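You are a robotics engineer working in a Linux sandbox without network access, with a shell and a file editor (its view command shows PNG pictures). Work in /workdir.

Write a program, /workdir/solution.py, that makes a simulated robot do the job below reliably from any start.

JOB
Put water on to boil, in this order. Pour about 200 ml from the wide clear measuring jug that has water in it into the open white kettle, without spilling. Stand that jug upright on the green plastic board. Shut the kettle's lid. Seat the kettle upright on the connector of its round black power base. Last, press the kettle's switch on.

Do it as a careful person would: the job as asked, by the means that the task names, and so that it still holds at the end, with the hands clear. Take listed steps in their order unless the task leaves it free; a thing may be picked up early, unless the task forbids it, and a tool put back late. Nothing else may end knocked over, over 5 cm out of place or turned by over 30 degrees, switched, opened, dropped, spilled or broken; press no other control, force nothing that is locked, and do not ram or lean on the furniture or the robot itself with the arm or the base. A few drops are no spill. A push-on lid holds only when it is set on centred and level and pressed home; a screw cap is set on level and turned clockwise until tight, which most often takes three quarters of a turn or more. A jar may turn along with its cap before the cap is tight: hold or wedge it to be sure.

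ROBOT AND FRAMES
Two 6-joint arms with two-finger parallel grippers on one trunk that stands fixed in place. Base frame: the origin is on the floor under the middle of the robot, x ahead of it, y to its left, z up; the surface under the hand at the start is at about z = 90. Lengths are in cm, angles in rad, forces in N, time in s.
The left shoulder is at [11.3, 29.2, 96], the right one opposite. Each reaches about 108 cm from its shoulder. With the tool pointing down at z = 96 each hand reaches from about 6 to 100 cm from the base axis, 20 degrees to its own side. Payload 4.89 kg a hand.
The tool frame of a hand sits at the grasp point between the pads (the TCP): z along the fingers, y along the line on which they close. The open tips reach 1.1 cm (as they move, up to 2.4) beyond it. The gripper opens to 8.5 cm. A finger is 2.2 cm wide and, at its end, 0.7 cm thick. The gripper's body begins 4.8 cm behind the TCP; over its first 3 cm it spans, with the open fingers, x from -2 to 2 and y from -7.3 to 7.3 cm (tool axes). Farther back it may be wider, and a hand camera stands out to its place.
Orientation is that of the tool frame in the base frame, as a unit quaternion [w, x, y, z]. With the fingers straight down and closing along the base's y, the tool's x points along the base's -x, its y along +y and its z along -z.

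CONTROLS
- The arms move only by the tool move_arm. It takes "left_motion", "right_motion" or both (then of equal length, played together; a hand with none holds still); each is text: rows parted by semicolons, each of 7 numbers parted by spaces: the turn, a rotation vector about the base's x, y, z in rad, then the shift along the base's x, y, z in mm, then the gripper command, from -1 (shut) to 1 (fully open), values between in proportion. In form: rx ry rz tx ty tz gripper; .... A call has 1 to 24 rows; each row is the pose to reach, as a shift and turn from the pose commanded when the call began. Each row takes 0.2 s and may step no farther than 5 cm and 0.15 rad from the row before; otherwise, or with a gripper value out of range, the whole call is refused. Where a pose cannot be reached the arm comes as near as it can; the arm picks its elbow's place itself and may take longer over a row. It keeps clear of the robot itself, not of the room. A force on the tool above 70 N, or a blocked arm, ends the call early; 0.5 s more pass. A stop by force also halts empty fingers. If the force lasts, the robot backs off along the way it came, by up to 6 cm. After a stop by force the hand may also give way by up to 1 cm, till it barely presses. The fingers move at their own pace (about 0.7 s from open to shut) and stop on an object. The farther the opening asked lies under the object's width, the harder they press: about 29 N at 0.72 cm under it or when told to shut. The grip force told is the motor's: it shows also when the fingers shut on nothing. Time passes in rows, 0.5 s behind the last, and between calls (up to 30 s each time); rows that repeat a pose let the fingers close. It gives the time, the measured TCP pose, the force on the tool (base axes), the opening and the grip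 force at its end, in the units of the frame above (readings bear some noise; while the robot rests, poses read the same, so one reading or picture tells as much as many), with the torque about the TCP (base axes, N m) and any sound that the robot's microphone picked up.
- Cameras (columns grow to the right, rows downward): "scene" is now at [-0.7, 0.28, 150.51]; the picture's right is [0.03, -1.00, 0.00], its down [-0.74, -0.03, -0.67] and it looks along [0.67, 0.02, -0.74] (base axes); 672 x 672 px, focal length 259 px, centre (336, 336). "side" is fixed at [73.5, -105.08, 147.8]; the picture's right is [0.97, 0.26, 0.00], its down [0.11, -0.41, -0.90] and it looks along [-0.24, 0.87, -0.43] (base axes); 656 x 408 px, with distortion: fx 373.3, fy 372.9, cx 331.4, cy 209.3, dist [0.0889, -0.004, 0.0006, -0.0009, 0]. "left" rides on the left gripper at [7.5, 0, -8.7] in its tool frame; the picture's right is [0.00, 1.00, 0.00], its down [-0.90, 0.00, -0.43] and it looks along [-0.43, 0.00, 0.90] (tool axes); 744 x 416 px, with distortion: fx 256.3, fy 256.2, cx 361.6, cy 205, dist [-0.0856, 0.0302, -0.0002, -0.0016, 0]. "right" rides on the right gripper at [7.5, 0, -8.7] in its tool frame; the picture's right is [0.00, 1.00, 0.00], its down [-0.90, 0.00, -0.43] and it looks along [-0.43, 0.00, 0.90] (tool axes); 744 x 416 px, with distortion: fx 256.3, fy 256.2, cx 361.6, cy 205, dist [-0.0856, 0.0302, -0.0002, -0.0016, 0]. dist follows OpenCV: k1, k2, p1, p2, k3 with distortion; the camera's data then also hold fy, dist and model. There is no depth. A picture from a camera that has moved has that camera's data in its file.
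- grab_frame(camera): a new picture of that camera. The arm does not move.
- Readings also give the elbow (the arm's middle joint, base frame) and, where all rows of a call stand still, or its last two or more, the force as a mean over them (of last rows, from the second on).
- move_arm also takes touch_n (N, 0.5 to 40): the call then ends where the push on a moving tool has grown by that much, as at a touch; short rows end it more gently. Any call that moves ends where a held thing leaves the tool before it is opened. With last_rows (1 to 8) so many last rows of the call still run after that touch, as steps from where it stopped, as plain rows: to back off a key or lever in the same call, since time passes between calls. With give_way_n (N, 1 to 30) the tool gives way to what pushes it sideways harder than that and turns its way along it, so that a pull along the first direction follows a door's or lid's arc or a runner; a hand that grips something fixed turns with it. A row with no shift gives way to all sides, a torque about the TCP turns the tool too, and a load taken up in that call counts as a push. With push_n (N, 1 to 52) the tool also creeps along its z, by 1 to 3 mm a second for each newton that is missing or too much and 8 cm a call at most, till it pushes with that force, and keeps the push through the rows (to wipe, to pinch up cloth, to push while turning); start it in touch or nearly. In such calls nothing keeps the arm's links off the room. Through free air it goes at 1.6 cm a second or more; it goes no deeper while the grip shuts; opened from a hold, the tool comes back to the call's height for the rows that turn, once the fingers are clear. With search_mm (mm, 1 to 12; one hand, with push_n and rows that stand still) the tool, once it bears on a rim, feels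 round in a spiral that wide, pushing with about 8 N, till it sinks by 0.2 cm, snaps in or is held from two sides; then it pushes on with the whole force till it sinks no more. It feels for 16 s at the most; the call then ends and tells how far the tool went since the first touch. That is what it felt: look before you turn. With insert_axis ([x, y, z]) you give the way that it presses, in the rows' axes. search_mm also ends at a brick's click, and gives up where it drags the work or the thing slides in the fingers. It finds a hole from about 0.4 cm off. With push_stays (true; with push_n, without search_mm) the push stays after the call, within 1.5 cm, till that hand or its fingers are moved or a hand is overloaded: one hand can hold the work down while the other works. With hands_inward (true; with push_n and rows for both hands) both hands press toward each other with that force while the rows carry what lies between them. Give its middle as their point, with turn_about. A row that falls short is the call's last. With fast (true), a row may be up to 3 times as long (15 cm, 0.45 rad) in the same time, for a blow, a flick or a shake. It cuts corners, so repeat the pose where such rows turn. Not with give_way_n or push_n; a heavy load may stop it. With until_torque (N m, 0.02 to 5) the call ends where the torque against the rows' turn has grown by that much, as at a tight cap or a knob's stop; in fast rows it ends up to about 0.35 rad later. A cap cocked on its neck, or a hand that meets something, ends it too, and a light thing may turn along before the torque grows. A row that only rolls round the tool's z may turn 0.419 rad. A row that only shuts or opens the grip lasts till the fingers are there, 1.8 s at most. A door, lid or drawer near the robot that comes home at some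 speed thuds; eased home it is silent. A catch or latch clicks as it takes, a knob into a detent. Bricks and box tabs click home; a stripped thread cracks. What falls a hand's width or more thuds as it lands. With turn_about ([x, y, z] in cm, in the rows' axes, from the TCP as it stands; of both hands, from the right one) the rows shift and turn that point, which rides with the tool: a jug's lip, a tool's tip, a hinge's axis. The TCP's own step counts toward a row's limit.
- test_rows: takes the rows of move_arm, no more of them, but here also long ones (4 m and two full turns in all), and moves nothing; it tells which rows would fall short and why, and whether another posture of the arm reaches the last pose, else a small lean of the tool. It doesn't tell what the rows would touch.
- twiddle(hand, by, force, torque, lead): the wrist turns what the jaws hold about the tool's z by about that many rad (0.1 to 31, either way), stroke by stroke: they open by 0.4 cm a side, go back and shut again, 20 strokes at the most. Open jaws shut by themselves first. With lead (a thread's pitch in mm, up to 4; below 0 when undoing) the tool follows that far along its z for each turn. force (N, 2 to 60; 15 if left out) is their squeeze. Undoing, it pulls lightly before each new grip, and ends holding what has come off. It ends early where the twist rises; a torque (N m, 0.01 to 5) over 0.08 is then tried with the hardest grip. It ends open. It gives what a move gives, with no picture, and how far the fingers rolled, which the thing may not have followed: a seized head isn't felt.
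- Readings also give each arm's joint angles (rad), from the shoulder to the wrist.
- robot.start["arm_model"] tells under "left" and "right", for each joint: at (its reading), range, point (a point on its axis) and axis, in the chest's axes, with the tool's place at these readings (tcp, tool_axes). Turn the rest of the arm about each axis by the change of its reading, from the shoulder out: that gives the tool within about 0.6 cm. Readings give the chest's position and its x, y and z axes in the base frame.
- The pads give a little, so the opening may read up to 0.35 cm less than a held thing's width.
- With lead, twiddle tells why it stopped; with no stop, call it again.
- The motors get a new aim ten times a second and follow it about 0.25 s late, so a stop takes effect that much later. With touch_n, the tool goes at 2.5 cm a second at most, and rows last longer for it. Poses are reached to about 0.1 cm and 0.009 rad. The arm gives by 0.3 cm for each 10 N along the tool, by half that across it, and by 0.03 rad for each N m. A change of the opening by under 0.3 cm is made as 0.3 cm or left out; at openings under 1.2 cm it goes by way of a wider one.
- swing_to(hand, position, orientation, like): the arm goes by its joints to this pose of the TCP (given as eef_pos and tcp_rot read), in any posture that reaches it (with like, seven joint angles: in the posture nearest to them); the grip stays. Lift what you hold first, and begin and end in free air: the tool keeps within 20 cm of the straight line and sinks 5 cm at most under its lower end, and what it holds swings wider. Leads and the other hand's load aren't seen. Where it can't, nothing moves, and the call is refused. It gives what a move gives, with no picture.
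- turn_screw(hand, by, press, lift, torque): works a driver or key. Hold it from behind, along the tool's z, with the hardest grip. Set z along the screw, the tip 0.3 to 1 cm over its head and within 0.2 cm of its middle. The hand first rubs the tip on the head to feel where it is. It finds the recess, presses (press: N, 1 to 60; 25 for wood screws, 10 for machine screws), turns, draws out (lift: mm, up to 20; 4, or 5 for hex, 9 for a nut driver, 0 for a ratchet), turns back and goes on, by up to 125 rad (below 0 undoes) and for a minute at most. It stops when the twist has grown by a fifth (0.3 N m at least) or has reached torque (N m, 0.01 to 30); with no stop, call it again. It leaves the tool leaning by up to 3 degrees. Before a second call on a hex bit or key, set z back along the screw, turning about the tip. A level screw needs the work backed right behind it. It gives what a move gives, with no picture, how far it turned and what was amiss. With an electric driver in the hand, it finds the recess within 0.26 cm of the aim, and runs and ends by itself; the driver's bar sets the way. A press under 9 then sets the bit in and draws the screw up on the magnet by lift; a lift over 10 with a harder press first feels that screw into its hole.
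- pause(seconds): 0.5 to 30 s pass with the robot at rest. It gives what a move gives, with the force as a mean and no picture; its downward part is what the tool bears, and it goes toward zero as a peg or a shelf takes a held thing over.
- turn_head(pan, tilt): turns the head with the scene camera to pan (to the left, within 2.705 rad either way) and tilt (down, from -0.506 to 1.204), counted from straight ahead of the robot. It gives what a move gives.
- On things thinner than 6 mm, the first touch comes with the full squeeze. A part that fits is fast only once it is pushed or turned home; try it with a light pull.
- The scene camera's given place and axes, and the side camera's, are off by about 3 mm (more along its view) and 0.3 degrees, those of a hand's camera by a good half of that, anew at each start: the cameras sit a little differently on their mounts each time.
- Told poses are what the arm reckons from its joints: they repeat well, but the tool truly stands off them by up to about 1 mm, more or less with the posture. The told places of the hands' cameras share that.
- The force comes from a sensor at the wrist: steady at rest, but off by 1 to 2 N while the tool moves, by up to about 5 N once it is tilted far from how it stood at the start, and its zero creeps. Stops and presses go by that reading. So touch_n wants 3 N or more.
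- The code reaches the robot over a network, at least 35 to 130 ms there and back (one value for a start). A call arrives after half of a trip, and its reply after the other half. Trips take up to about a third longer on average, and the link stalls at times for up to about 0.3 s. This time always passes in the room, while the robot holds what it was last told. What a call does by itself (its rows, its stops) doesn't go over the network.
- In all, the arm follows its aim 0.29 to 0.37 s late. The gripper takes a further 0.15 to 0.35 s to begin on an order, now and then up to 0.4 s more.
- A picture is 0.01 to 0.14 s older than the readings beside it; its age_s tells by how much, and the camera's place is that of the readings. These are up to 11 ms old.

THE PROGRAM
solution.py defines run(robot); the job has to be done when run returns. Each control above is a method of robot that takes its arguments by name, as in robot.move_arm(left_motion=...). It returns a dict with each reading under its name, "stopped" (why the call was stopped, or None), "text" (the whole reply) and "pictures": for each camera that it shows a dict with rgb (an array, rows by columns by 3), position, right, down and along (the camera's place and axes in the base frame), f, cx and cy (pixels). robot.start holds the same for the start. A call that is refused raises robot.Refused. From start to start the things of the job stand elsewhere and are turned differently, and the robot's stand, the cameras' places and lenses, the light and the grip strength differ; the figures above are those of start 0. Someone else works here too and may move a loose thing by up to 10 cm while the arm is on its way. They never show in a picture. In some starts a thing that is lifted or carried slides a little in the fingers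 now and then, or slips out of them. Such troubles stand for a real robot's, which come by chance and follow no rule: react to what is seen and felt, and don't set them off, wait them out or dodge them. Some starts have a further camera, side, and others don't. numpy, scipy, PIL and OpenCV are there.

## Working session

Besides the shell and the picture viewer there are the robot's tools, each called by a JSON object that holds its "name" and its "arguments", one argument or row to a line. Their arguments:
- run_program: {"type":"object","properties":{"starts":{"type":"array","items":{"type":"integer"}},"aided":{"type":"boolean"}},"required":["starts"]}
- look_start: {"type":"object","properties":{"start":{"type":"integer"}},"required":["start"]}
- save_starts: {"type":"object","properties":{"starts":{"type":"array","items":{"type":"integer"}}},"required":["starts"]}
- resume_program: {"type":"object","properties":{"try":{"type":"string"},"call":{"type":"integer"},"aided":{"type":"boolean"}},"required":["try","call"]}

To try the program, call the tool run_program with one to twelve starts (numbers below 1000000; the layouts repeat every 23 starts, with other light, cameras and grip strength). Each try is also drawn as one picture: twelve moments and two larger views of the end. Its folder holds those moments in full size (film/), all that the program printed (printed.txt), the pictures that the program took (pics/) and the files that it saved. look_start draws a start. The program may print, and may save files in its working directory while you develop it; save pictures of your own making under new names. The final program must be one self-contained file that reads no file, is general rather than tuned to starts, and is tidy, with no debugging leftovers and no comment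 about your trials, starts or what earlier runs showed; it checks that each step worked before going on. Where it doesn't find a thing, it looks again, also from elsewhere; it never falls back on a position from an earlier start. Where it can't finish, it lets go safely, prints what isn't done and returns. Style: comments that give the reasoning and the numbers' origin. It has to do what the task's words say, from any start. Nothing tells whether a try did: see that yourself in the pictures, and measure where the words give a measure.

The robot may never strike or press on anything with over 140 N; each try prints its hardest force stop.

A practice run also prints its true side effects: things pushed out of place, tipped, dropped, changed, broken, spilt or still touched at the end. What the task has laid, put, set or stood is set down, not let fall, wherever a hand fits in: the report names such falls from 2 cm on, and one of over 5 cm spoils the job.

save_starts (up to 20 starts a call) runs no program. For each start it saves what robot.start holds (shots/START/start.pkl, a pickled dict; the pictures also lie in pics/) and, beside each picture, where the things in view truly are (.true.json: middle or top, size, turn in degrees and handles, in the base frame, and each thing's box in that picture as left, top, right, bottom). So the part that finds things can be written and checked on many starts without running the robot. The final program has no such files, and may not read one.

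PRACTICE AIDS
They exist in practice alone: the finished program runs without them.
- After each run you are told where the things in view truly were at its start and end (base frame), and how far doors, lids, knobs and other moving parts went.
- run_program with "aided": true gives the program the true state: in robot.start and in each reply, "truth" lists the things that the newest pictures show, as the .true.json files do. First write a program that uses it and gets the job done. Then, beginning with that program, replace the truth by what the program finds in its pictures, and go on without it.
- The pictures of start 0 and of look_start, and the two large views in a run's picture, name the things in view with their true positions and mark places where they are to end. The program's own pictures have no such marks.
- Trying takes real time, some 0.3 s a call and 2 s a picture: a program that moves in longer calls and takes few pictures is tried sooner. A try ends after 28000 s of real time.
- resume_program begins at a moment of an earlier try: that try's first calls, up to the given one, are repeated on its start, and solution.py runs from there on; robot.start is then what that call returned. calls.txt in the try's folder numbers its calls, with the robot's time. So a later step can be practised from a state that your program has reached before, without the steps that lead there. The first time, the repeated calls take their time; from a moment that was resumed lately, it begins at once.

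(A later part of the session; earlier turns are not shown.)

```bash
cd /workdir; cmp job.py solution.py && echo same; cmp solution.py solution_030.py && echo same030; wc -l solution.py; tail -n 50 /tmp/r1.txt | cut -c1-220; echo ------; tail -n 50 /tmp/r2.txt | cut -c1-220; ps aux | grep mockjob | head
```

```text
same
same030
1676 solution.py
100 [52.  0.] 35 [48. 58.] 104 ('take jug left 65^; to 53,37 y284 n25 z107 x52 hi4 lowtip0; to 50,-29 y45 n32 z107 x50 hi4 lowtip0; poke left 2; take kettle left 67v; to 103,21 y190 n39 z104 x48 hi0 lowtip0; poke left 16
101 [52. 19.] -99 [46. 58.] 110 ('take jug left 65^; to 46,37 y268 n14 z107 x46 hi4 lowtip0; to 44,-30 y150 n32 z107 x44 hi4 lowtip0; poke left 2; take kettle left 70v; to 97,17 y180 n39 z104 x46 hi0 lowtip0; poke left 1
102 [47.  7.] -13 [46. 36.] 141 ('take jug left 65^; to 48,15 y277 n17 z107 x47 hi4 lowtip0; to 45,-45 y75 n32 z107 x45 hi4 lowtip0; poke left 2; take kettle left 67v; to 96,16 y200 n33 z104 x46 hi0 lowtip0; poke left 45
------
135 [42. 15.] 32 [48. 49.] 20 ('take jug left 65^; to 39,30 y244 n30 z107 x39 hi4 lowtip0; to 48,-39 y135 n34 z107 x39 hi4 lowtip0; poke left 2; take kettle left 73^; to 93,6 y180 n39 z104 x48 hi0 lowtip0; poke left 4', 
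136 [ 45. -15.] 2 [51. 42.] 160 ('take jug left 75^; to 51,-8 y30 n8 z93 x45 hi0 lowtip0; take jug left 65^; to 61,23 y296 n24 z107 x51 hi7 lowtip0; to 53,-42 y75 n35 z107 x53 hi6 lowtip0; poke left 2; take kettle left 6
137 [43.  5.] -9 [50. 38.] 25 ('take jug left 65^; to 42,18 y249 n23 z107 x42 hi4 lowtip0; to 46,-30 y150 n25 z107 x42 hi4 lowtip0; poke left 2; take kettle left 73^; to 94,10 y190 n37 z102 x50 hi0 lowtip0; poke left 6',
agent     9536  0.0  0.0   4320  2696 ?        S    09:18   0:00 grep mockjob
```

```bash
cd /workdir; sed -n 1,420p solution.py
```

```text
import itertools
from dataclasses import dataclass
from functools import partial

import cv2
import numpy as np
from scipy.spatial.transform import Rotation

rad = np.radians
UP = np.array([0.0, 0.0, 1.0])
COUNTER = 90.0  # height of the counter top


class Unfinished(Exception):
    """A step cannot be done; the message says why."""


class Upset(Unfinished):
    """Something has moved or slipped; the step can begin again from a new look."""


# ---------------------------------------------------------------- poses
# A pose is a 4 x 4 matrix in the base frame (cm); a path is a stack of poses.

def unit(v):
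    return v / np.linalg.norm(v, axis=-1, keepdims=True)


def heading(yaw):
    return np.stack([np.cos(yaw), np.sin(yaw), np.zeros_like(yaw, float)], -1)


def wrap(angle):
    return (angle + np.pi) % (2 * np.pi) - np.pi


def pose(at=(0, 0, 0), turn=(0, 0, 0)):
    """The pose at a point, turned by a rotation vector."""
    T = np.eye(4)
    T[:3, :3] = Rotation.from_rotvec(np.array(turn, float)).as_matrix()
    T[:3, 3] = at
    return T


def upright(at, yaw):
    return pose(at, (0, 0, yaw))


def leaning(at, yaw, tilt):
    """An upright pose tipped toward its -x; arrays give a path."""
    angles = np.stack(np.broadcast_arrays(yaw, -np.asarray(tilt)), -1)
    T = np.tile(np.eye(4), (*angles.shape[:-1], 1, 1))
    T[..., :3, :3], T[..., :3, 3] = Rotation.from_euler("ZY", angles).as_matrix(), at
    return T


def yaw_of(T):
    return np.arctan2(T[1, 0], T[0, 0])


def tilt_of(T):
    return np.arccos(np.clip(T[2, 2], -1, 1))


def shifted(T, by):
    return pose(by) @ T


def backed(T, by):
    """The tool pose drawn back along its fingers."""
    return T @ pose((0, 0, -by))


def placed(T, points):
    """Points given in the frame T (a pose or a path), in the base frame."""
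    return np.asarray(points, float) @ np.swapaxes(T[..., :3, :3], -1, -2) + T[..., None, :3, 3]


def point(T, p):
    return T[:3, :3] @ np.asarray(p, float) + T[:3, 3]


def tool_pose(at, yaw, pitch, roll=0.0):
    """Fingers heading along yaw, pitched down; at roll 0 they close level, the camera on top."""
    h = heading(yaw)
    z = h * np.cos(pitch) - UP * np.sin(pitch)
    x = h * np.sin(pitch) + UP * np.cos(pitch)
    T = pose(at)
    T[:3, :3] = np.c_[x, np.cross(z, x), z]
    return T @ pose(turn=(0, 0, roll))


def turn_between(A, B):
    return Rotation.from_matrix(B[..., :3, :3] @ np.swapaxes(A[..., :3, :3], -1, -2)).as_rotvec()


def gap(A, B):
    """Distance and angle between two poses."""
    return (np.linalg.norm(B[..., :3, 3] - A[..., :3, 3], axis=-1),
            np.linalg.norm(turn_between(A, B), axis=-1))


def within(A, B, distance, degrees):
    apart, angle = gap(A, B)
    return apart < distance and angle < rad(degrees)


def blend(A, B, share):
    """The pose this far from A to B; an array of shares gives a path."""
    share = np.asarray(share)[..., None]
    T = A + share[..., None] * (B - A)
    T[..., :3, :3] = Rotation.from_rotvec(share * turn_between(A, B)).as_matrix() @ A[:3, :3]
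    return T


def pivoted(pivot, angle, shift=(0, 0, 0)):
    """A turn about the y axis through a point, then a shift."""
    return pose(pivot + shift, (0, angle, 0)) @ pose(-pivot)


def line(*poses):
    """The straight path through these poses, in steps fine enough to check for collisions."""
    path = [poses[:1]]
    for A, B in itertools.pairwise(poses):
        distance, angle = gap(A, B)
        path.append(blend(A, B, np.linspace(0, 1, int(max(distance / 2.5, angle / 0.1)) + 2)[1:]))
    return np.concatenate(path)


def ring(radius, z, n, start=0.0, end=2 * np.pi):
    return radius * heading(start + (np.arange(n) + 0.5) * (end - start) / n) + z * UP


def balls(a, b, radius, n):
    """A rod from a to b as n balls: rows of x, y, z, radius."""
    return np.c_[np.linspace(a, b, n), np.full(n, radius)]


# ---------------------------------------------------------------- the arms
# Link lengths and joint ranges are those of robot.start["arm_model"]. The formulas are for the right
# arm; the left one is its mirror image. Only the posture of the start (elbow up, wrist bent down) is
# used, so that move_arm can play every path and the links go where they were planned to go.
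ARM_FOOT = np.array([6.0, -42.0, 96.0])
UPPER_ARM, FOREARM, WRIST_OFFSET, WRIST_LINK, HAND = 42.5, 39.2, 13.4, 10.0, 24.2
# The ranges less a margin; the elbow stays bent and the wrist away from its two singular positions.
JOINT_LOW = np.array([-2.0, -1.55, 0.25, -1.08, 0.35, -3.0])
JOINT_HIGH = np.array([2.0, 1.85, 2.72, 4.69, 2.75, 3.0])
# The robot will not let a hand come near its own arm, nor one arm near the other, and then leaves the path
# that it was given. test_rows shows that these margins, with the least clearance on top, keep out of that.
OWN_MARGIN, OTHER_MARGIN = 2.0, 3.8
MIRROR = {"right": np.eye(4), "left": np.diag([1.0, -1.0, 1.0, 1.0])}

# The hand camera in the tool frame: columns are the picture's right, its down and the line of sight.
CAMERA = np.array([[0, -0.9029, -0.4297, 7.5], [1, 0, 0, 0], [0, -0.4297, 0.9029, -8.7], [0, 0, 0, 1.0]])


def forward(hand, q):
    """Tool poses for rows of joint angles, and the links as balls (upper arm first)."""
    u = heading(q[:, 0])
    v = np.cross(UP, u)

    def lean(angle):
        return UP * np.cos(angle)[:, None] + u * np.sin(angle)[:, None]

    pitch = q[:, 1] + q[:, 2] - q[:, 3]
    link = lean(pitch + np.pi / 2)
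    elbow = ARM_FOOT + UPPER_ARM * lean(q[:, 1])
    wrist = elbow + FOREARM * lean(q[:, 1] + q[:, 2])
    z = v * np.cos(q[:, 4:5]) - lean(pitch) * np.sin(q[:, 4:5])
    x = -link * np.cos(q[:, 5:6]) - np.cross(z, link) * np.sin(q[:, 5:6])
    T = np.tile(np.eye(4), (len(q), 1, 1))
    T[:, :3] = np.stack([x, np.cross(z, x), z, wrist + WRIST_OFFSET * v + WRIST_LINK * link + HAND * z], -1)
    # The upper arm runs 13.8 cm beside the plane of the forearm; radii as the pictures show them.
    rods = [(ARM_FOOT + 4 * v, ARM_FOOT + 16 * v, 7.5, 3), (ARM_FOOT + 13.8 * v, elbow + 13.8 * v, 5.7, 9),
            (elbow + 2 * v, elbow + 15 * v, 6.0, 3), (elbow + 0.7 * v, wrist + 0.7 * v, 4.5, 9),
            (wrist - 1.3 * v, wrist + WRIST_OFFSET * v, 4.4, 4),
            (wrist + WRIST_OFFSET * v - link, wrist + WRIST_OFFSET * v + WRIST_LINK * link, 4.4, 3)]
    centres = np.concatenate([np.linspace(a, b, n, axis=1) for a, b, _, n in rods], 1)
    radii = np.concatenate([np.full(n, r) for _, _, r, n in rods])
    return MIRROR[hand] @ T @ MIRROR[hand], centres @ MIRROR[hand][:3, :3], radii


def inverse(hand, path):
    """Joint angles along a path, or None if the arm cannot follow it without a jump."""
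    T = MIRROR[hand] @ np.reshape(path, (-1, 4, 4)) @ MIRROR[hand]
    x, z = T[:, :3, 0], T[:, :3, 2]
    w = T[:, :3, 3] - HAND * z - ARM_FOOT
    with np.errstate(invalid="ignore", divide="ignore"):
        pan = np.arctan2(w[:, 1], w[:, 0]) - np.arcsin(WRIST_OFFSET / np.hypot(w[:, 0], w[:, 1]))
        u = heading(pan)
        bend = np.arccos((z * np.cross(UP, u)).sum(1))
        pitch = np.arctan2(-(z * u).sum(1), -z[:, 2])
        link = u * np.cos(pitch)[:, None] - UP * np.sin(pitch)[:, None]
        w = w - WRIST_LINK * link
        out, up = (w * u).sum(1), w[:, 2]
        elbow = np.arccos((out ** 2 + up ** 2 - UPPER_ARM ** 2 - FOREARM ** 2) / (2 * UPPER_ARM * FOREARM))
        lift = np.arctan2(out, up) - np.arctan2(FOREARM * np.sin(elbow), UPPER_ARM + FOREARM * np.cos(elbow))
        roll = np.arctan2(-(x * np.cross(z, link)).sum(1), -(x * link).sum(1))
        q = np.c_[pan, lift, elbow, wrap(lift + elbow - pitch - 1.8) + 1.8, bend, roll]
        smooth = (np.abs(np.diff(q, axis=0)) < 0.45).all()
        return q if smooth and (q > JOINT_LOW).all() and (q < JOINT_HIGH).all() else None


def hand_balls(opening):
    """The hand in the tool frame: its body, the camera on its stalk, the knuckles, and last the fingers."""
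    knuckle = 3.9 + 0.13 * opening
    fingers = [[0, side * (opening / 2 + out), z, r] for side in (-1, 1)
               for out, z, r in ((0.4, 1.2, 1.2), (0.5, -0.6, 1.3), (1.7, -3.0, 1.8))]
    return np.vstack([balls((0, 0, -26.2), (0, 0, -9.2), 4.5, 6), balls((8.3, -2, -10.3), (8.3, 2, -10.3), 2.5, 2),
                      balls((0, -knuckle, -7.5), (0, knuckle, -7.5), 2.6, 2), fingers])


def arm_balls(hand, q, opening, load=np.zeros((0, 4))):
    """The whole arm as balls along rows of joint angles: centres and radii."""
    T, centres, radii = forward(hand, q)
    tool = np.vstack([hand_balls(opening), load])
    return np.concatenate([centres, placed(T, tool[:, :3])], 1), np.r_[radii, tool[:, 3]]


def camera_pose(eye, target, yaw):
    """The tool pose that puts the camera at eye, the picture's top toward yaw. The target is to show
    a little above the picture's middle, since the fingers are in its lower half."""
    along = unit(target - eye)
    down = -unit(heading(yaw) - along * (along @ heading(yaw)))
    T = pose(eye)
    T[:3, :3] = np.c_[np.cross(down, along), down, along]
    T = T @ pose(turn=(-0.15, 0, 0)) @ np.linalg.inv(CAMERA)
    T[:3, :3] = Rotation.from_matrix(T[:3, :3]).as_matrix()
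    return T


# ---------------------------------------------------------------- obstacles
# An obstacle is a function that gives the distance of points from it (below zero inside).

def box(low, high, frame=np.eye(4)):
    middle, half, back = np.add(high, low) / 2, np.subtract(high, low) / 2, np.linalg.inv(frame)

    def distance(p):
        d = np.abs(p @ back[:3, :3].T + back[:3, 3] - middle) - half
        return np.linalg.norm(np.maximum(d, 0), axis=-1) + np.minimum(d.max(-1), 0)
    return distance


def cone(frame, foot_radius, top_radius, height):
    def distance(p):
        d = (p - frame[:3, 3]) @ frame[:3, :3]
        out = np.hypot(d[..., 0], d[..., 1]) - np.interp(d[..., 2], (0, height), (foot_radius, top_radius))
        over = np.abs(d[..., 2] - height / 2) - height / 2
        return np.hypot(np.maximum(out, 0), np.maximum(over, 0)) + np.minimum(np.maximum(out, over), 0)
    return distance


def cluster(centres, radii):
    def distance(p):
        squares = (p ** 2).sum(-1)[..., None] - 2 * p @ centres.T + (centres ** 2).sum(-1)
        return (np.sqrt(np.maximum(squares, 0)) - radii).min(-1)
    return distance


def clearance(obstacles, centres, radii):
    return min(((distance(centres) - radii).min() for distance in obstacles), default=np.inf)


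def arm_clearance(hand, q, opening, obstacles, touched=(), load=np.zeros((0, 4))):
    """Least distance of the arm, and of a `load` of balls in its tool frame, from the obstacles and from
    the arm itself. The fingers may meet `touched`."""
    centres, radii = arm_balls(hand, q, opening, load)
    # The first 4 balls are the shoulder, which stays where it is. The upper arm ends with the 12th, the
    # forearm with the 24th, the wrist with the 31st, and the hand, but for its fingers, with the 41st.
    bare = slice(4, 41)

    def between(a, b):
        return (np.linalg.norm(centres[:, a, None] - centres[:, None, b], axis=-1)
                - radii[a, None] - radii[b]).min(initial=np.inf)

    return min(clearance(obstacles, centres[:, 4:], radii[4:]), clearance(touched, centres[:, bare], radii[bare]),
               between(slice(31, 47), slice(0, 24)) - OWN_MARGIN, between(slice(24, 31), slice(0, 12)),
               between(slice(47, None), slice(0, 12)) - OWN_MARGIN / 2)


def effort(turns):
    """What turns of the joints cost; the last ones move little mass, so they count for less."""
    return np.abs(turns * np.array([1, 1, 1, 0.7, 0.5, 0.3])).max(-1).sum()


def joint_line(*stations):
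    return np.vstack([np.linspace(a, b, int(np.abs(b - a).max() / 0.05) + 2)
                      for a, b in zip(stations, stations[1:])])


def plan_way(hand, start, goal, opening, obstacles):
    """Joint angles of a free way between two postures: straight, else over a way point; or None."""
    ends = min(arm_clearance(hand, q[None], opening, obstacles) for q in (start, goal))
    lifted = []
    for q in (start, goal):
        T = forward(hand, q[None])[0][0]
        away = [shifted(T, (-back, 0, up)) for up, back in ((8, 0), (16, 0), (16, 8), (26, 8), (6, 12), (10, 22))]
        away.append(backed(T, 14))
        lifted.append([[]] + [[h[0]] for h in map(partial(inverse, hand), away) if h is not None])
    ways = [[start, *a, *b, goal] for a in lifted[0] for b in lifted[1]]
    dice = np.random.default_rng(0)
    for spread in np.linspace(0.1, 0.7, 400):
        via = np.clip((start + goal) / 2 + dice.normal(0, spread, 6), JOINT_LOW + 0.05, JOINT_HIGH - 0.05)
        a, b = (options[dice.integers(len(options))] for options in lifted)
        ways.append([start, *a, via, *b, goal])
    ways.sort(key=lambda way: effort(np.diff(way, axis=0)) + 0.1 * len(way))
    for needed, way in itertools.product((2.5, 1.2), ways):
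        q = joint_line(*way)
        if all(arm_clearance(hand, part, opening, obstacles) >= min(needed, ends - 0.3) for part in (q[::6], q)):
            return q
    return None


class Link:
    """The calls to the robot, with the latest readings and what was heard."""

    def __init__(self, robot):
        self.robot, self.reply, self.clicks = robot, dict(robot.start), 0

    def call(self, name, **arguments):
        try:
            reply = getattr(self.robot, name)(**arguments)
        except self.robot.Refused as refusal:
            raise Unfinished(f"the robot refused {name}: {refusal}") from refusal
        self.reply.update(reply)
        self.clicks += sum(text.count("click") for text in reply["text"].splitlines() if text.startswith("heard"))
        return reply


class Arm:
    """One arm: plays paths and keeps the latest readings."""

    def __init__(self, link, hand):
        self.link, self.hand = link, hand
        self.opening = min(self.read("gripper_width"), 8.5)

    def read(self, name):
        return self.link.reply[f"{self.hand}_{name}"]

    @property
    def pose(self):
        w, x, y, z = self.read("tcp_rot")
        return pose(self.read("eef_pos"), Rotation.from_quat([x, y, z, w]).as_rotvec())

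    @property
    def joints(self):
        return np.delete(self.read("joint angles"), 2)  # the third of the seven readings is a blank

    def body(self):
        centres, radii = arm_balls(self.hand, self.joints[None], self.read("gripper_width"))
        return centres[0], radii

    def play(self, rows, **options):
        """One call of move_arm; rows are (turn, shift) from where the tool stands."""
        grip = self.opening / 4.25 - 1
        text = "; ".join(" ".join(f"{x:.5f}" for x in (*turn, *(10 * np.asarray(shift)), grip))
                         for turn, shift in rows)
        return self.link.call("move_arm", **{f"{self.hand}_motion": text}, **options)

    def grip(self, opening):
        self.opening = opening
        self.play([((0, 0, 0), (0, 0, 0))])
        return self.read("gripper_width")

    def follow(self, path, step=4.0, turn=0.13, **options):
        """Play a path at up to `step` cm and `turn` rad a row. False if the arm stopped short of its end."""
        distance, angle = gap(path[:-1], path[1:])
        progress = np.r_[0, np.cumsum(np.maximum(distance / step, angle / turn) + 1e-9)]
        # The arm rests between calls, so each call speeds up and slows down over two rows.
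        for start, end in itertools.pairwise(np.linspace(0, progress[-1], int(progress[-1] / 21.9) + 2)):
            n = max(int(np.ceil(end - start)) + 2, 3)
            speed = np.minimum(np.minimum(np.arange(1, n + 1), np.arange(n, 0, -1)), 3)
            marks = np.interp(start + (end - start) * np.cumsum(speed) / speed.sum(),
                              progress, np.arange(len(path)))
            here = self.pose
            poses = [blend(path[int(m)], path[min(int(m) + 1, len(path) - 1)], m % 1) for m in marks]
            reply = self.play([(turn_between(here, T), T[:3, 3] - here[:3, 3]) for T in poses], **options)
            distance, angle = gap(self.pose, poses[-1])
            if reply["stopped"] or distance > 0.6 or angle > 0.04:
                return False
        return True

    def go(self, *poses, **options):
        return self.follow(line(self.pose, *poses), **options)


# ---------------------------------------------------------------- the things
# Shapes were measured in close pictures taken from known camera poses. A thing's frame has its origin
# under its axis, x toward its handle and z up; so both vessels pour toward -x.
JUG_HEIGHT, JUG_RADIUS, JUG_FOOT, JUG_LIP = 14.45, 6.0, 5.03, np.array([-7.1, 0.0, 14.45])
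KETTLE_HEIGHT, KETTLE_RADIUS, KETTLE_FOOT = 19.6, 6.0, 7.88
HINGE, LID_OPEN = np.array([6.05, 0.0, 19.8]), rad(82)
SWITCH_YAW = rad(-60)  # the switch is a lever at the foot, this far round from the handle
SWITCH = 11.3 * heading(SWITCH_YAW) + 2.6 * UP
BASE_RADIUS, BASE_HEIGHT, BASE_DISH, BASE_SEAT = 9.0, 2.25, 7.85, 1.6  # a dish with a sloping rim
BOARD_SIZE = np.array([38.0, 26.0, 1.1])

# A carried vessel as balls: rings round its body, then its spout, its handle and so on.
JUG_BALLS = np.vstack([
    *(np.c_[ring(r, z, 14), np.full(14, 0.5)] for r, z in ((4.6, 0.4), (4.9, 5), (5.2, 9.5), (5.6, 14))),
    balls((-5.2, 0, 11.5), (-6.6, 0, 14.1), 0.5, 3), balls((9.5, 0, 4), (9.5, 0, 13), 1.2, 4)])
KETTLE_BALLS = np.vstack([
    *(np.c_[ring(r, z, 16), np.full(16, 0.6)] for r, z in ((7.1, 0.6), (6.7, 7), (6.1, 13), (5.4, 19.5))),
    balls((-7.4, 0, 19), (0, 0, 22), 0.8, 2), balls((8.5, 0, 3.9), (11.8, 0, 5), 1.3, 3),
    balls((12.3, 0, 7), (12.1, 0, 17), 1.3, 4), [[*(SWITCH - 0.4 * UP), 1.3]]])


def jug_obstacles(jug):
    return [cone(jug, JUG_FOOT, JUG_RADIUS, JUG_HEIGHT), box((-7, -1.2, 2.8), (10.4, 1.2, 14), jug)]


def lid_pose(kettle, angle):
    """The frame in the middle of the lid's underside."""
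    return kettle @ pose(HINGE, (0, angle, 0)) @ pose((-HINGE[0], 0, 0))


def kettle_obstacles(kettle, lid_angle):
    lid = lid_pose(kettle, lid_angle)
    return [cone(kettle, KETTLE_FOOT + 0.1, KETTLE_RADIUS, KETTLE_HEIGHT),
            cone(lid @ pose((0, 0, -0.7)), 6.1, 6.1, 1.7), cone(lid, 2, 2, 2.9),
```

```bash
cd /workdir; sed -n 420,850p solution.py
```

```text
            cone(lid @ pose((0, 0, -0.7)), 6.1, 6.1, 1.7), cone(lid, 2, 2, 2.9),
            box((-8, -1.5, 17), (0, 1.5, 19.6), kettle), box((0, -1.2, 2.7), (13.6, 1.2, 19.2), kettle),
            box((0, -1.5, 0), (12.8, 1.5, 3), kettle @ upright((0, 0, 0), SWITCH_YAW))]


def kitchen_obstacles(corner):
    """The room, measured from the counter's back left corner, and the robot's own trunk."""
    blocks = [
        ((-77, -300, -90), (0, 0, 0)),  # counter
        ((-48, -300, 0), (-35.8, 0, 9.8)), ((-48, -300, 0), (-28, 0, 2.4)),  # the row of mugs and cutlery
        ((-36, -300, 0), (-31, -83, 8)), ((-33, -300, 0), (-22, -90, 8)),  # crockery and food behind it
        ((-22, -300, 0), (0, -93, 30)),  # pitcher and bottles
        ((-28, -42, 0), (0, 0, 40)),  # paper towels and the like in the corner
        ((-28.5, -46, 4), (-17, -42, 12)), ((-18.3, -54.4, 21), (-15.7, -42, 37)),  # the blender's dial and handle
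        # The wall cupboard and its handles, 2 cm larger: the wrist's housing has corners that the balls miss.
        ((-34.7, -61, 50), (0, 0, 200)), ((-38.5, -39, 53), (0, -21, 90)),
        ((0, -300, -90), (50, 100, 200)),  # wall
        ((-60, -300, 0), (0, -150, 38))]  # sink, tap and drying rack
    return [box(low, high, pose(corner)) for low, high in blocks] + [
        cone(pose(corner + (-17, -42.2, 0)), 8.6, 7.4, 39),  # blender
        cone(pose(corner + (-29, -58.2, 0)), 3.2, 3.2, 5),  # timer
        box((-30, -55, 0), (22, 55, 81)), cone(pose((-9, 0, 0)), 5, 5, 150), box((-13, -9, 148), (4, 9, 165))]


# ---------------------------------------------------------------- pictures
class Picture:
    """A camera's picture. `screens` are the balls (centres, radii) that may hide things in it."""

    def __init__(self, data, screens):
        self.rgb = np.asarray(data["rgb"], np.float32)
        self.eye = np.array(data["position"], float)
        self.axes = np.array([data["right"], data["down"], data["along"]], float)
        self.focal = np.array([data["f"], data.get("fy", data["f"])])
        self.centre = np.array([data["cx"], data["cy"]])
        self.distortion = data.get("dist", np.zeros(5))
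        self.screens = screens
        self.fields = {}

    def project(self, points):
        p = (points - self.eye) @ self.axes.T
        x, y = np.clip(np.moveaxis(p[..., :2] / np.maximum(p[..., 2:], 1e-3), -1, 0), -9, 9)
        k1, k2, p1, p2, k3 = self.distortion
        r = x * x + y * y
        gain = 1 + r * (k1 + r * (k2 + r * k3)) + 2 * (p1 * y + p2 * x)
        return np.stack([x * gain + p2 * r, y * gain + p1 * r], -1) * self.focal + self.centre

    def shows(self, points):
        pixels = self.project(points)
        inside = ((pixels > 2) & (pixels < np.array(self.rgb.shape[1::-1]) - 3)).all(-1)
        return inside & in_sight(self.eye, points, *self.screens)

    def features(self, channel, blur):
        """For each pixel the gradient, scaled by the strongest one nearby so that it is near 1 on any
        clear edge, whatever the light; and how much it looks like black plastic, from -1 to 1."""
        if (channel, blur) not in self.fields:
            image = cv2.GaussianBlur(channel(self.rgb), (0, 0), blur)
            slope = np.dstack([cv2.Sobel(image, cv2.CV_32F, *order) / 8 for order in ((1, 0), (0, 1))])
            steepness = np.linalg.norm(slope, axis=2)
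            strongest = cv2.dilate(steepness, np.ones((2 * round(blur + 1) + 1,) * 2))
            # The added floor, about three times the grain's gradient, keeps even areas near zero.
            slope /= strongest[..., None] + np.float32(1.5 / blur)
            # The plastic stays below a grey of 75 and is even; the stone is as dark, but speckled.
            even = 1 - 13 * blur * cv2.GaussianBlur(steepness, (0, 0), 1) / (np.abs(image) + 1)
            plastic = np.minimum(np.clip((100 - image) / 25, -1, 1), np.clip(even, -0.5, 1))
            self.fields[channel, blur] = np.dstack([slope, plastic]).astype(np.float32)
        return self.fields[channel, blur]


def in_sight(eye, points, centres, radii):
    """Whether the lines from the eye to the points miss all balls; those at the eye itself are its mount."""
    apart = np.linalg.norm(centres - eye, axis=1)
    centres, radii, apart = (a[apart > radii + 2] for a in (centres, radii, apart))
    along = unit(points - eye) @ (centres - eye).T
    between = (along > 0) & (along < np.linalg.norm(points - eye, axis=-1)[:, None])
    return ~(between & (apart ** 2 - along ** 2 < radii ** 2)).any(1)


def sample(image, pixels):
    return cv2.remap(image, pixels.astype(np.float32), None, cv2.INTER_LINEAR)


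def brightness(rgb):
    return rgb.mean(-1)


def greenness(rgb):
    return rgb[..., 1] - (rgb[..., 0] + rgb[..., 2]) / 2


# ---------------------------------------------------------------- outlines
# A thing is found by laying its outline over the pictures. An outline has a row for each of its points:
# place (3), direction (3), polarity and weight. Seen from the camera the thing lies to the left of the
# direction; the polarity tells whether it is brighter there than to the right, darker, or either.
# Points marked PLASTIC lie within a black part instead: its edges hardly show on the dark stone.
BRIGHT, DARK, EITHER, PLASTIC = 1, -1, 0, 2
GLARE = 0.4  # pixels by which the bright side of an edge spreads over the dark one


def edge(points, polarity, weight=1.0):
    """A sharp edge through these points."""
    n = len(points)
    return np.c_[points, unit(np.gradient(points, axis=0)), np.full(n, polarity), np.full(n, weight)]


def tube(axis, radii, eye, polarity, weight=1.0):
    """The two sides of a round body with these radii about the points of its axis, as the eye sees them."""
    radii = np.broadcast_to(radii, len(axis))[:, None]
    step = np.gradient(axis, axis=0)
    ahead = unit(step)
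    taper = np.gradient(radii, axis=0) / np.linalg.norm(step, axis=1, keepdims=True)
    height = ((eye - axis) * ahead).sum(1, keepdims=True)
    out = eye - axis - height * ahead
    # The line of sight grazes the body this far round from the side that faces the eye.
    cosine = (radii + taper * height) / np.linalg.norm(out, axis=1, keepdims=True)
    sine = np.sqrt(np.maximum(1 - cosine ** 2, 0))
    sides = []
    for side in (1, -1):
        spoke = cosine * unit(out) + side * sine * np.cross(ahead, unit(out))
        sides.append(np.c_[axis + radii * spoke, side * unit(ahead + taper * spoke),
                           np.full(len(axis), polarity), weight * (sine > 0.1)])
    return np.vstack(sides)


def polyline(corners, step=0.8):
    corners = np.array(corners, float)
    marks = np.r_[0, np.cumsum(np.linalg.norm(np.diff(corners, axis=0), axis=1))]
    return np.transpose([np.interp(np.arange(step / 2, marks[-1], step), marks, axis) for axis in corners.T])


def spouted_rim(radius, z, reach, width):
    """A rim that is drawn out toward -x into a spout, in the shape of a bell curve."""
    angle = np.linspace(-np.pi, np.pi, 60, endpoint=False)
    angle -= 0.35 * np.sin(angle)  # closer steps at the spout
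    return (radius + reach * np.exp(-(angle / width) ** 2))[:, None] * heading(angle + np.pi) + z * UP


def unhidden(parts, eye, solids):
    """The parts of an outline, less what the thing's own solids hide."""
    rows = np.vstack(parts)
    rays = rows[:, :3] + unit(eye - rows[:, :3]) * np.arange(0.8, 22, 0.8)[:, None, None]
    seen = rows[:, 7] > 0
    for distance in solids:
        seen &= distance(rays).min(0) > 0
    return rows[seen]


def jug_outline(eye, round_only=False):
    axis = np.linspace((0, 0, 0.6), (0, 0, 11), 14)
    body = [tube(axis, np.interp(axis[:, 2], (0, JUG_HEIGHT), (JUG_FOOT, JUG_RADIUS - 0.05)), eye, BRIGHT, 0.7),
            edge(ring(JUG_FOOT, 0.1, 36), BRIGHT, 0.7)]
    if not round_only:
        # The handle is a strap, 2.3 cm wide and 1 cm thick, so its breadth depends on the view.
        bar = polyline([(6.3, 0, 13.5), (8.5, 0, 13.25), (9.55, 0, 12), (9.5, 0, 9), (9.35, 0, 3.5)], 0.6)
        facing = unit(np.cross(np.gradient(bar, axis=0), eye - bar))[:, 1]
        body.append(tube(bar, np.sqrt(0.25 + 1.07 * facing ** 2), eye, BRIGHT))
    rim = spouted_rim(JUG_RADIUS, JUG_HEIGHT, 0 if round_only else 1.16, 0.3)
    return np.vstack([edge(rim, BRIGHT),
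                      unhidden(body, eye, [cone(np.eye(4), JUG_FOOT - 0.3, JUG_RADIUS - 0.4, JUG_HEIGHT)])])


def kettle_outline(eye, round_only=False, lid_angle=0.0):
    """The white wall ends 1.9 cm over the counter, on a black foot; the mouth is dark, lid or no lid."""
    axis = np.linspace((0, 0, 2.2), (0, 0, 18), 20)
    parts = [tube(axis, np.interp(axis[:, 2], (2, KETTLE_HEIGHT), (KETTLE_FOOT, KETTLE_RADIUS)), eye, BRIGHT),
             edge(ring(KETTLE_FOOT - 0.06, 1.82, 56), BRIGHT),
             edge(spouted_rim(5.56, KETTLE_HEIGHT, 0 if round_only else 2.0, 0.28), DARK, 0.7)]
    if not round_only:
        bar = polyline([(6.8, 0, 17.95), (9.5, 0, 18), (11.3, 0, 17.4), (12.15, 0, 15.8), (12.5, 0, 7),
                        (11.95, 0, 5.3), (10.3, 0, 4.05), (8.2, 0, 4.05)])
        lid = lid_pose(np.eye(4), lid_angle)
        parts += [tube(bar, 1.1, eye, EITHER, 0.8), edge(bar[1:], PLASTIC, 0.4),
                  edge(placed(lid, ring(5.85, 0, 34, -2.4, 2.4)), EITHER, 0.6)]  # the lid is cut off at the spout
        # From above, the white rim of the spout is what shows the kettle's turn best.
        parts.append(edge(spouted_rim(KETTLE_RADIUS, KETTLE_HEIGHT, 2.0, 0.3)[23:38], BRIGHT, 1.2))
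        parts = [unhidden(parts, eye, [cone(lid, 5.5, 5.5, 0.6)])]
        parts += [edge(placed(lid, ring(radius, 0.3, 4 * radius)), PLASTIC, 0.3) for radius in (2, 3, 4)]
    return unhidden(parts, eye, [cone(pose((0, 0, 1.9)), KETTLE_FOOT - 0.4, KETTLE_RADIUS - 0.5, KETTLE_HEIGHT - 2.2)])


def base_outline(eye):
    """Black on dark stone: whether an edge is light or dark depends on what it mirrors."""
    foot = unhidden([edge(ring(BASE_RADIUS, 0.3, 48), EITHER, 0.5)], eye,
                    [cone(np.eye(4), BASE_RADIUS - 0.2, BASE_RADIUS - 0.2, BASE_HEIGHT)])
    return np.vstack([edge(ring(BASE_RADIUS, BASE_HEIGHT, 56), EITHER), edge(ring(BASE_DISH, BASE_SEAT, 56), EITHER),
                      foot])


def board_outline(eye):
    """Its frame lies in its top. The corners are rounded, and left out."""
    corners = np.array([(1, 1, 0), (-1, 1, 0), (-1, -1, 0), (1, -1, 0)]) * BOARD_SIZE / 2
    return np.vstack([edge(polyline([a, b], 1.0)[2:-2], BRIGHT) for a, b in zip(corners, np.roll(corners, -1, 0))])


def kitchen_outline(eye):
    """The top of the stone upstand, the counter's left end, the gleam along its front, the cupboard's side."""
    lines = [((-1, -140, 7.7), (-1, -10, 7.7), DARK), ((-10, 0, 0), (-76, 0, 0), DARK),
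             ((-75.1, 0, 0), (-75.1, -130, 0), BRIGHT), ((-76.1, 0, 0), (-76.1, -130, 0), DARK),
             ((-30.6, -59.2, 51.8), (0, -59.2, 51.8), BRIGHT),
             ((-30.6, -59.2, 52), (-30.6, -59.2, 80), DARK), ((0, -58.7, 52), (0, -58.7, 80), BRIGHT)]
    return np.vstack([edge(polyline([a, b], 1.5), polarity) for a, b, polarity in lines])


def matcher(outline, near, pictures, blur, channel=brightness, clutter=None):
    """A function that rates poses close to `near`, from about 0 (clutter) to 1 (every edge in its place).

    Given the rating to expect of `clutter`, it sums what the points rate above that instead. This serves
    to choose between poses that show different parts: a mean would favour one that hides the faint parts.
    """
    views = []
    for picture in pictures:
        eye = point(np.linalg.inv(near), picture.eye)
        rows = outline(eye)
        rows = rows[picture.shows(placed(near, rows[:, :3]))]
        if len(rows):
            start, end = (picture.project(placed(near, rows[:, :3] + s * rows[:, 3:6])) for s in (0, 0.05))
            # An edge that is seen end-on is short in the picture, and counts for less.
            weights = rows[:, 7] * np.linalg.norm(np.cross(unit(rows[:, :3] - eye), rows[:, 3:6]), axis=1)
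            views.append((picture, rows[:, :3], rows[:, 6], weights, unit(end - start + 1e-9)))
    # A few points may match by chance, so a small part of an outline cannot rate high.
    total = sum(view[3].sum() for view in views) + 10

    def rate(poses):
        sums = np.zeros(len(poses))
        for picture, points, polarity, weights, direction in views:
            left = direction[:, ::-1] * (1, -1)
            pixels = picture.project(placed(poses, points)) - GLARE * polarity[:, None] * left
            found = sample(picture.features(channel, blur), pixels)
            across, along = (found[..., :2] * left).sum(-1), (found[..., :2] * direction).sum(-1)
            sums += np.select([polarity == PLASTIC, polarity == EITHER], [found[..., 2], across ** 2 - along ** 2],
                              np.maximum(across * polarity, 0) ** 2 - along ** 2 / 2) @ weights
        return sums / total if clutter is None else sums - clutter * total
    return rate


def evidence(outline, at, pictures, channel=brightness, clutter=0.05):
    return matcher(outline, at, pictures, 1.0, channel, clutter)(at[None])[0]


def refine(outline, guess, pictures, spread, channel=brightness, pivot=(0, 0, 0)):
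    """The best pose near a guess, and its rating. `spread` tells how far it may be off: three shifts
    along its own axes and three turns about the pivot. Each round draws tries like the last one's best."""
    dice = np.random.default_rng(0)
    mean, scatter = np.zeros(6), np.eye(6)

    def poses(tries):
        moves = np.tile(np.eye(4), (len(tries), 1, 1))
        moves[:, :3, :3] = Rotation.from_rotvec((tries * spread)[:, 3:]).as_matrix()
        moves[:, :3, 3] = (tries * spread)[:, :3] + pivot
        return guess @ moves @ pose(-np.array(pivot))

    for blur in (2.0, 2.0, 2.0, 1.0, 1.0, 1.0, 1.0):
        rate = matcher(outline, poses(mean[None])[0], pictures, blur, channel)
        tries = dice.multivariate_normal(mean, scatter, 70 * np.count_nonzero(spread))
        # The small penalty keeps the guess in those directions that the pictures do not show.
        best = tries[np.argsort(0.002 * (tries ** 2).sum(1) - rate(poses(tries)))[:len(tries) // 12]]
        mean, scatter = best.mean(0), 1.3 * np.cov(best.T) + 0.05 * scatter
    return poses(mean[None])[0], rate(poses(mean[None]))[0]


def rating(hit):
    return hit[1]


def scan(outline, low, high, z, yaws, pictures, channel=brightness, keep=3):
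    """The most promising upright poses in a rectangle, each from a tile of its own."""
    offsets = np.array([pose((x, y, 0)) for x in np.arange(-4, 4, 0.5) for y in np.arange(-4, 4, 0.5)])
    found = []
    for x, y, yaw in itertools.product(*(np.arange(a + 4, b + 4, 8) for a, b in zip(low, high)), yaws):
        near = upright((x, y, z), yaw)
        ratings = matcher(outline, near, pictures, 2.0, channel)(offsets @ near)
        found.append((offsets[ratings.argmax()] @ near, ratings.max()))
    return [at for at, _ in sorted(found, key=rating)[-keep:]]


def find_vessel(outline, low, high, z, pictures):
    """Search a rectangle for a vessel: first for its round body, then for the turn of handle and spout."""
    body = partial(outline, round_only=True)
    hits = [refine(body, at, pictures, (0.5, 0.5, 0, 0, 0, 0)) for at in scan(body, low, high, z, [0], pictures)]
    middle = max(hits, key=rating)[0][:3, 3]
    nearby = np.array([pose((x, y, 0), (0, 0, yaw)) for x in (-0.2, 0, 0.2) for y in (-0.2, 0, 0.2)
                       for yaw in rad(np.arange(-6, 6, 1.5))])
    hits = []
    for near in (upright(middle, yaw) for yaw in rad(np.arange(0, 360, 12))):
        sums = matcher(outline, near, pictures, 1.0, clutter=0.05)(near @ nearby)
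        hits.append((near @ nearby[sums.argmax()], sums.max()))
    hits = [refine(outline, at, pictures, (0.25, 0.25, 0, 0, 0, 0.04)) for at, _ in sorted(hits, key=rating)[-3:]]
    return max(hits, key=lambda hit: evidence(outline, hit[0], pictures))


def find_round(outline, low, high, z, pictures):
    """Search a rectangle for a thing whose turn is known or does not matter."""
    return max((refine(outline, at, pictures, (0.6, 0.6, 0, 0, 0, 0))
                for at in scan(outline, low, high, z, [0], pictures)), key=rating)


def find_base(outline, low, high, z, pictures):
    """The power base may lie on its own cord, and so a little askew."""
    return refine(outline, find_round(outline, low, high, z, pictures)[0], pictures, (0.4, 0.4, 0.25, 0.04, 0.04, 0))


def find_board(outline, low, high, z, pictures):
    """The board is near the greenest patch of its size; its edges do the rest."""
    x, y = np.meshgrid(*map(np.arange, np.subtract(low, 15), np.add(high, 15)))
    grid = np.dstack([x, y, np.full_like(x, z)])
    green = np.max([sample(greenness(picture.rgb), picture.project(grid)) for picture in pictures], 0)
    middle = grid.reshape(-1, 3)[cv2.GaussianBlur(green, (0, 0), 9).argmax(), :2]
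    hits = scan(outline, middle - 8, middle + 8, z, rad(np.arange(0, 180, 5)), pictures, greenness)
    return max((refine(outline, at, pictures, (0.7, 0.7, 0, 0, 0, 0.04), greenness) for at in hits), key=rating)


def find_held(outline, expected, pad, picture):
    """The pose of a held vessel. It can slide between the pads and pivot there, in its handle's plane."""
    spread = np.array([0.3, 0.15, 0.3, 0.015, 0.04, 0.015])
    nearby = np.array([pivoted(pad, angle, (x, 0, z)) for angle in rad(np.arange(-4, 5, 2))
                       for x in np.arange(-2, 2.1, 0.4) for z in np.arange(-2.8, 1, 0.4)])
    hits = []
    for near in (expected @ pivoted(pad, angle) for angle in rad(np.arange(-40, 41, 10))):
        sums = matcher(outline, near, [picture], 2.0, clutter=0.05)(near @ nearby)
        hits.append((near @ nearby[sums.argmax()], sums.max()))
    still, slid = (refine(outline, at, [picture], spread, pivot=pad) for at in (expected, max(hits, key=rating)[0]))
    return slid if evidence(outline, slid[0], [picture]) > evidence(outline, still[0], [picture]) + 2 else still


# ---------------------------------------------------------------- plans
APPROACH = 9.0  # the fingers come in straight from this far
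OPENING = 4.5  # leaves a good centimetre on each side of a handle
LIFT = 3.0
STEEPEST = rad(84)  # at this tilt the jug is all but empty
SAFE = 0.7  # the least clearance: what the arm's model and a sighting may be off together


def handle_grip(wall, z, pitch, roll):
    """The top bar of a handle between the pads, the finger tips against the wall below it.

    The tips then bear the weight's turning moment, which the pads' friction alone would not hold.
    Nearly shut, they reach 2.3 cm beyond the TCP, and their corners lie 1.1 cm to its side.
    """
    return tool_pose((wall + 2.3 * np.cos(pitch) + 1.1 * np.sin(pitch), 0, z), np.pi, pitch, roll)


@dataclass(eq=False)
class Thing:
    name: str
    outline: callable
    find: callable
    channel: callable
    top: float  # the height at which the cameras aim


@dataclass(eq=False)
class Vessel(Thing):
    balls: np.ndarray
    bar: float  # the handle's width as the gripper reads it
    lean: float  # its tilt while it is carried high
    grips: list  # the best first


# Tipped by 30 degrees the jug hangs right under the hand, and the hand points nearly straight down, so it
# can turn the jug anywhere. Only from some 700 ml on would that spill.
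JUG = Vessel("the jug", jug_outline, find_vessel, brightness, 12, JUG_BALLS, 2.15, rad(30),
             [handle_grip(5.65, 12.6, rad(pitch), 0) for pitch in (65, 55, 75, 47)])
# The steeper the fingers, the better they hold the kettle's 12 N; the flatter, the farther the arm reaches.
# The camera goes under the hand, where it shows the kettle's foot and stays clear of the cupboard.
KETTLE = Vessel("the kettle", kettle_outline, find_vessel, brightness, 15, KETTLE_BALLS, 2.3, 0.0,
                [handle_grip(5.85, 16.15, rad(pitch), np.pi) for pitch in (73, 76, 70, 80, 67, 63, 59)])
BOARD = Thing("the board", board_outline, find_board, greenness, 0)
BASE = Thing("the power base", base_outline, find_base, brightness, 2)


def room_for(hand, path, opening, obstacles, **options):
    """The arm's clearance along a path of the tool; far below zero if it cannot follow the path."""
    q = inverse(hand, path)
    return -99 if q is None else arm_clearance(hand, q, opening, obstacles, **options)


def drawn_back(tool):
    """Back along the fingers, but rising by 45 degrees at least: a grip that has slid may be nearly level."""
    x, y, z = -tool[:3, 2]
    return shifted(tool, APPROACH * unit(np.array([x, y, max(z, np.hypot(x, y))])))


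def room_to_take(hand, at, grip, obstacles):
    """Clearance for coming in and lifting; the same holds for setting down and drawing back."""
    tool = at @ grip
    return room_for(hand, line(drawn_back(tool), tool, shifted(tool, LIFT * UP)), OPENING, obstacles)


def room_to_carry(hand, vessel, path, grip, obstacles):
    load = np.c_[placed(np.linalg.inv(grip), vessel.balls[:, :3]), vessel.balls[:, 3]]
    return room_for(hand, path @ grip, vessel.bar, obstacles, load=load)


def tracks(a, b, height, bypass):
    """Corner points of ways from a to b at a height: straight, round the point `bypass`, or by the front."""
    def raised(*points):
        return np.array([a, *((x, y, height) for x, y, _ in points), b])

    yield raised(a, b)
    if bypass is not None:
        first, last = (np.arctan2(*(p - bypass)[1::-1]) for p in (a, b))
        short = wrap(last - first)
        for sweep, radius in itertools.product((short, short - 2 * np.pi * np.sign(short)), (18, 24)):
            yield raised(*(bypass + radius * heading(first + sweep * np.linspace(0.2, 0.9, 6))))
    elif abs(a[0] - b[0]) > 15:
        # The gap at the wall is entered and left by the front, on a slope, to stay under the cupboard.
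        for short, side in itertools.product((5, 12), (0, 8)):
            lane = np.array([(min(28, abs(a[0] - b[0])), side, 0), (short, side / 2, 0)])
            yield raised(a, *(b - lane)) if b[0] > a[0] else raised(*(a - lane[::-1]), b)


def skimming(track, obstacles):
    """The track, brought down to just over the counter wherever that is bare for 9.5 cm around."""
    at = np.vstack([track[0], polyline(track, 2.0), track[-1]])
    bare = np.min([distance(at * (1, 1, 0) + (COUNTER + 10) * UP) for distance in obstacles], 0) > 9.5
    bare[[0, -1]] = False
    least = np.where(bare, COUNTER + LIFT + 1, at[:, 2])
    at[1:-1, 2] = (least - 2 * np.linalg.norm(at[1:-1, None, :2] - at[:, :2], axis=2)).max(1)  # slopes of 2 in 1
    return at


def sag(tilt):
    """How far the edge of a tipped vessel's foot is below its middle."""
    return JUG_FOOT * np.sin(np.asarray(tilt))[..., None] * UP


def routes(start, goal, lean, obstacles, bypass):
    """Paths of a held vessel between two poses, turning either way: (cost, path), the cheapest first.

    A jug that slips stays standing if it is upright and low over the counter. So it is carried like that as
    far as it can be, and tipped by `lean` as it rises. It turns while it is safe, all along, or while high;
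    if the arm can do none of these, it is tipped all the way.
```

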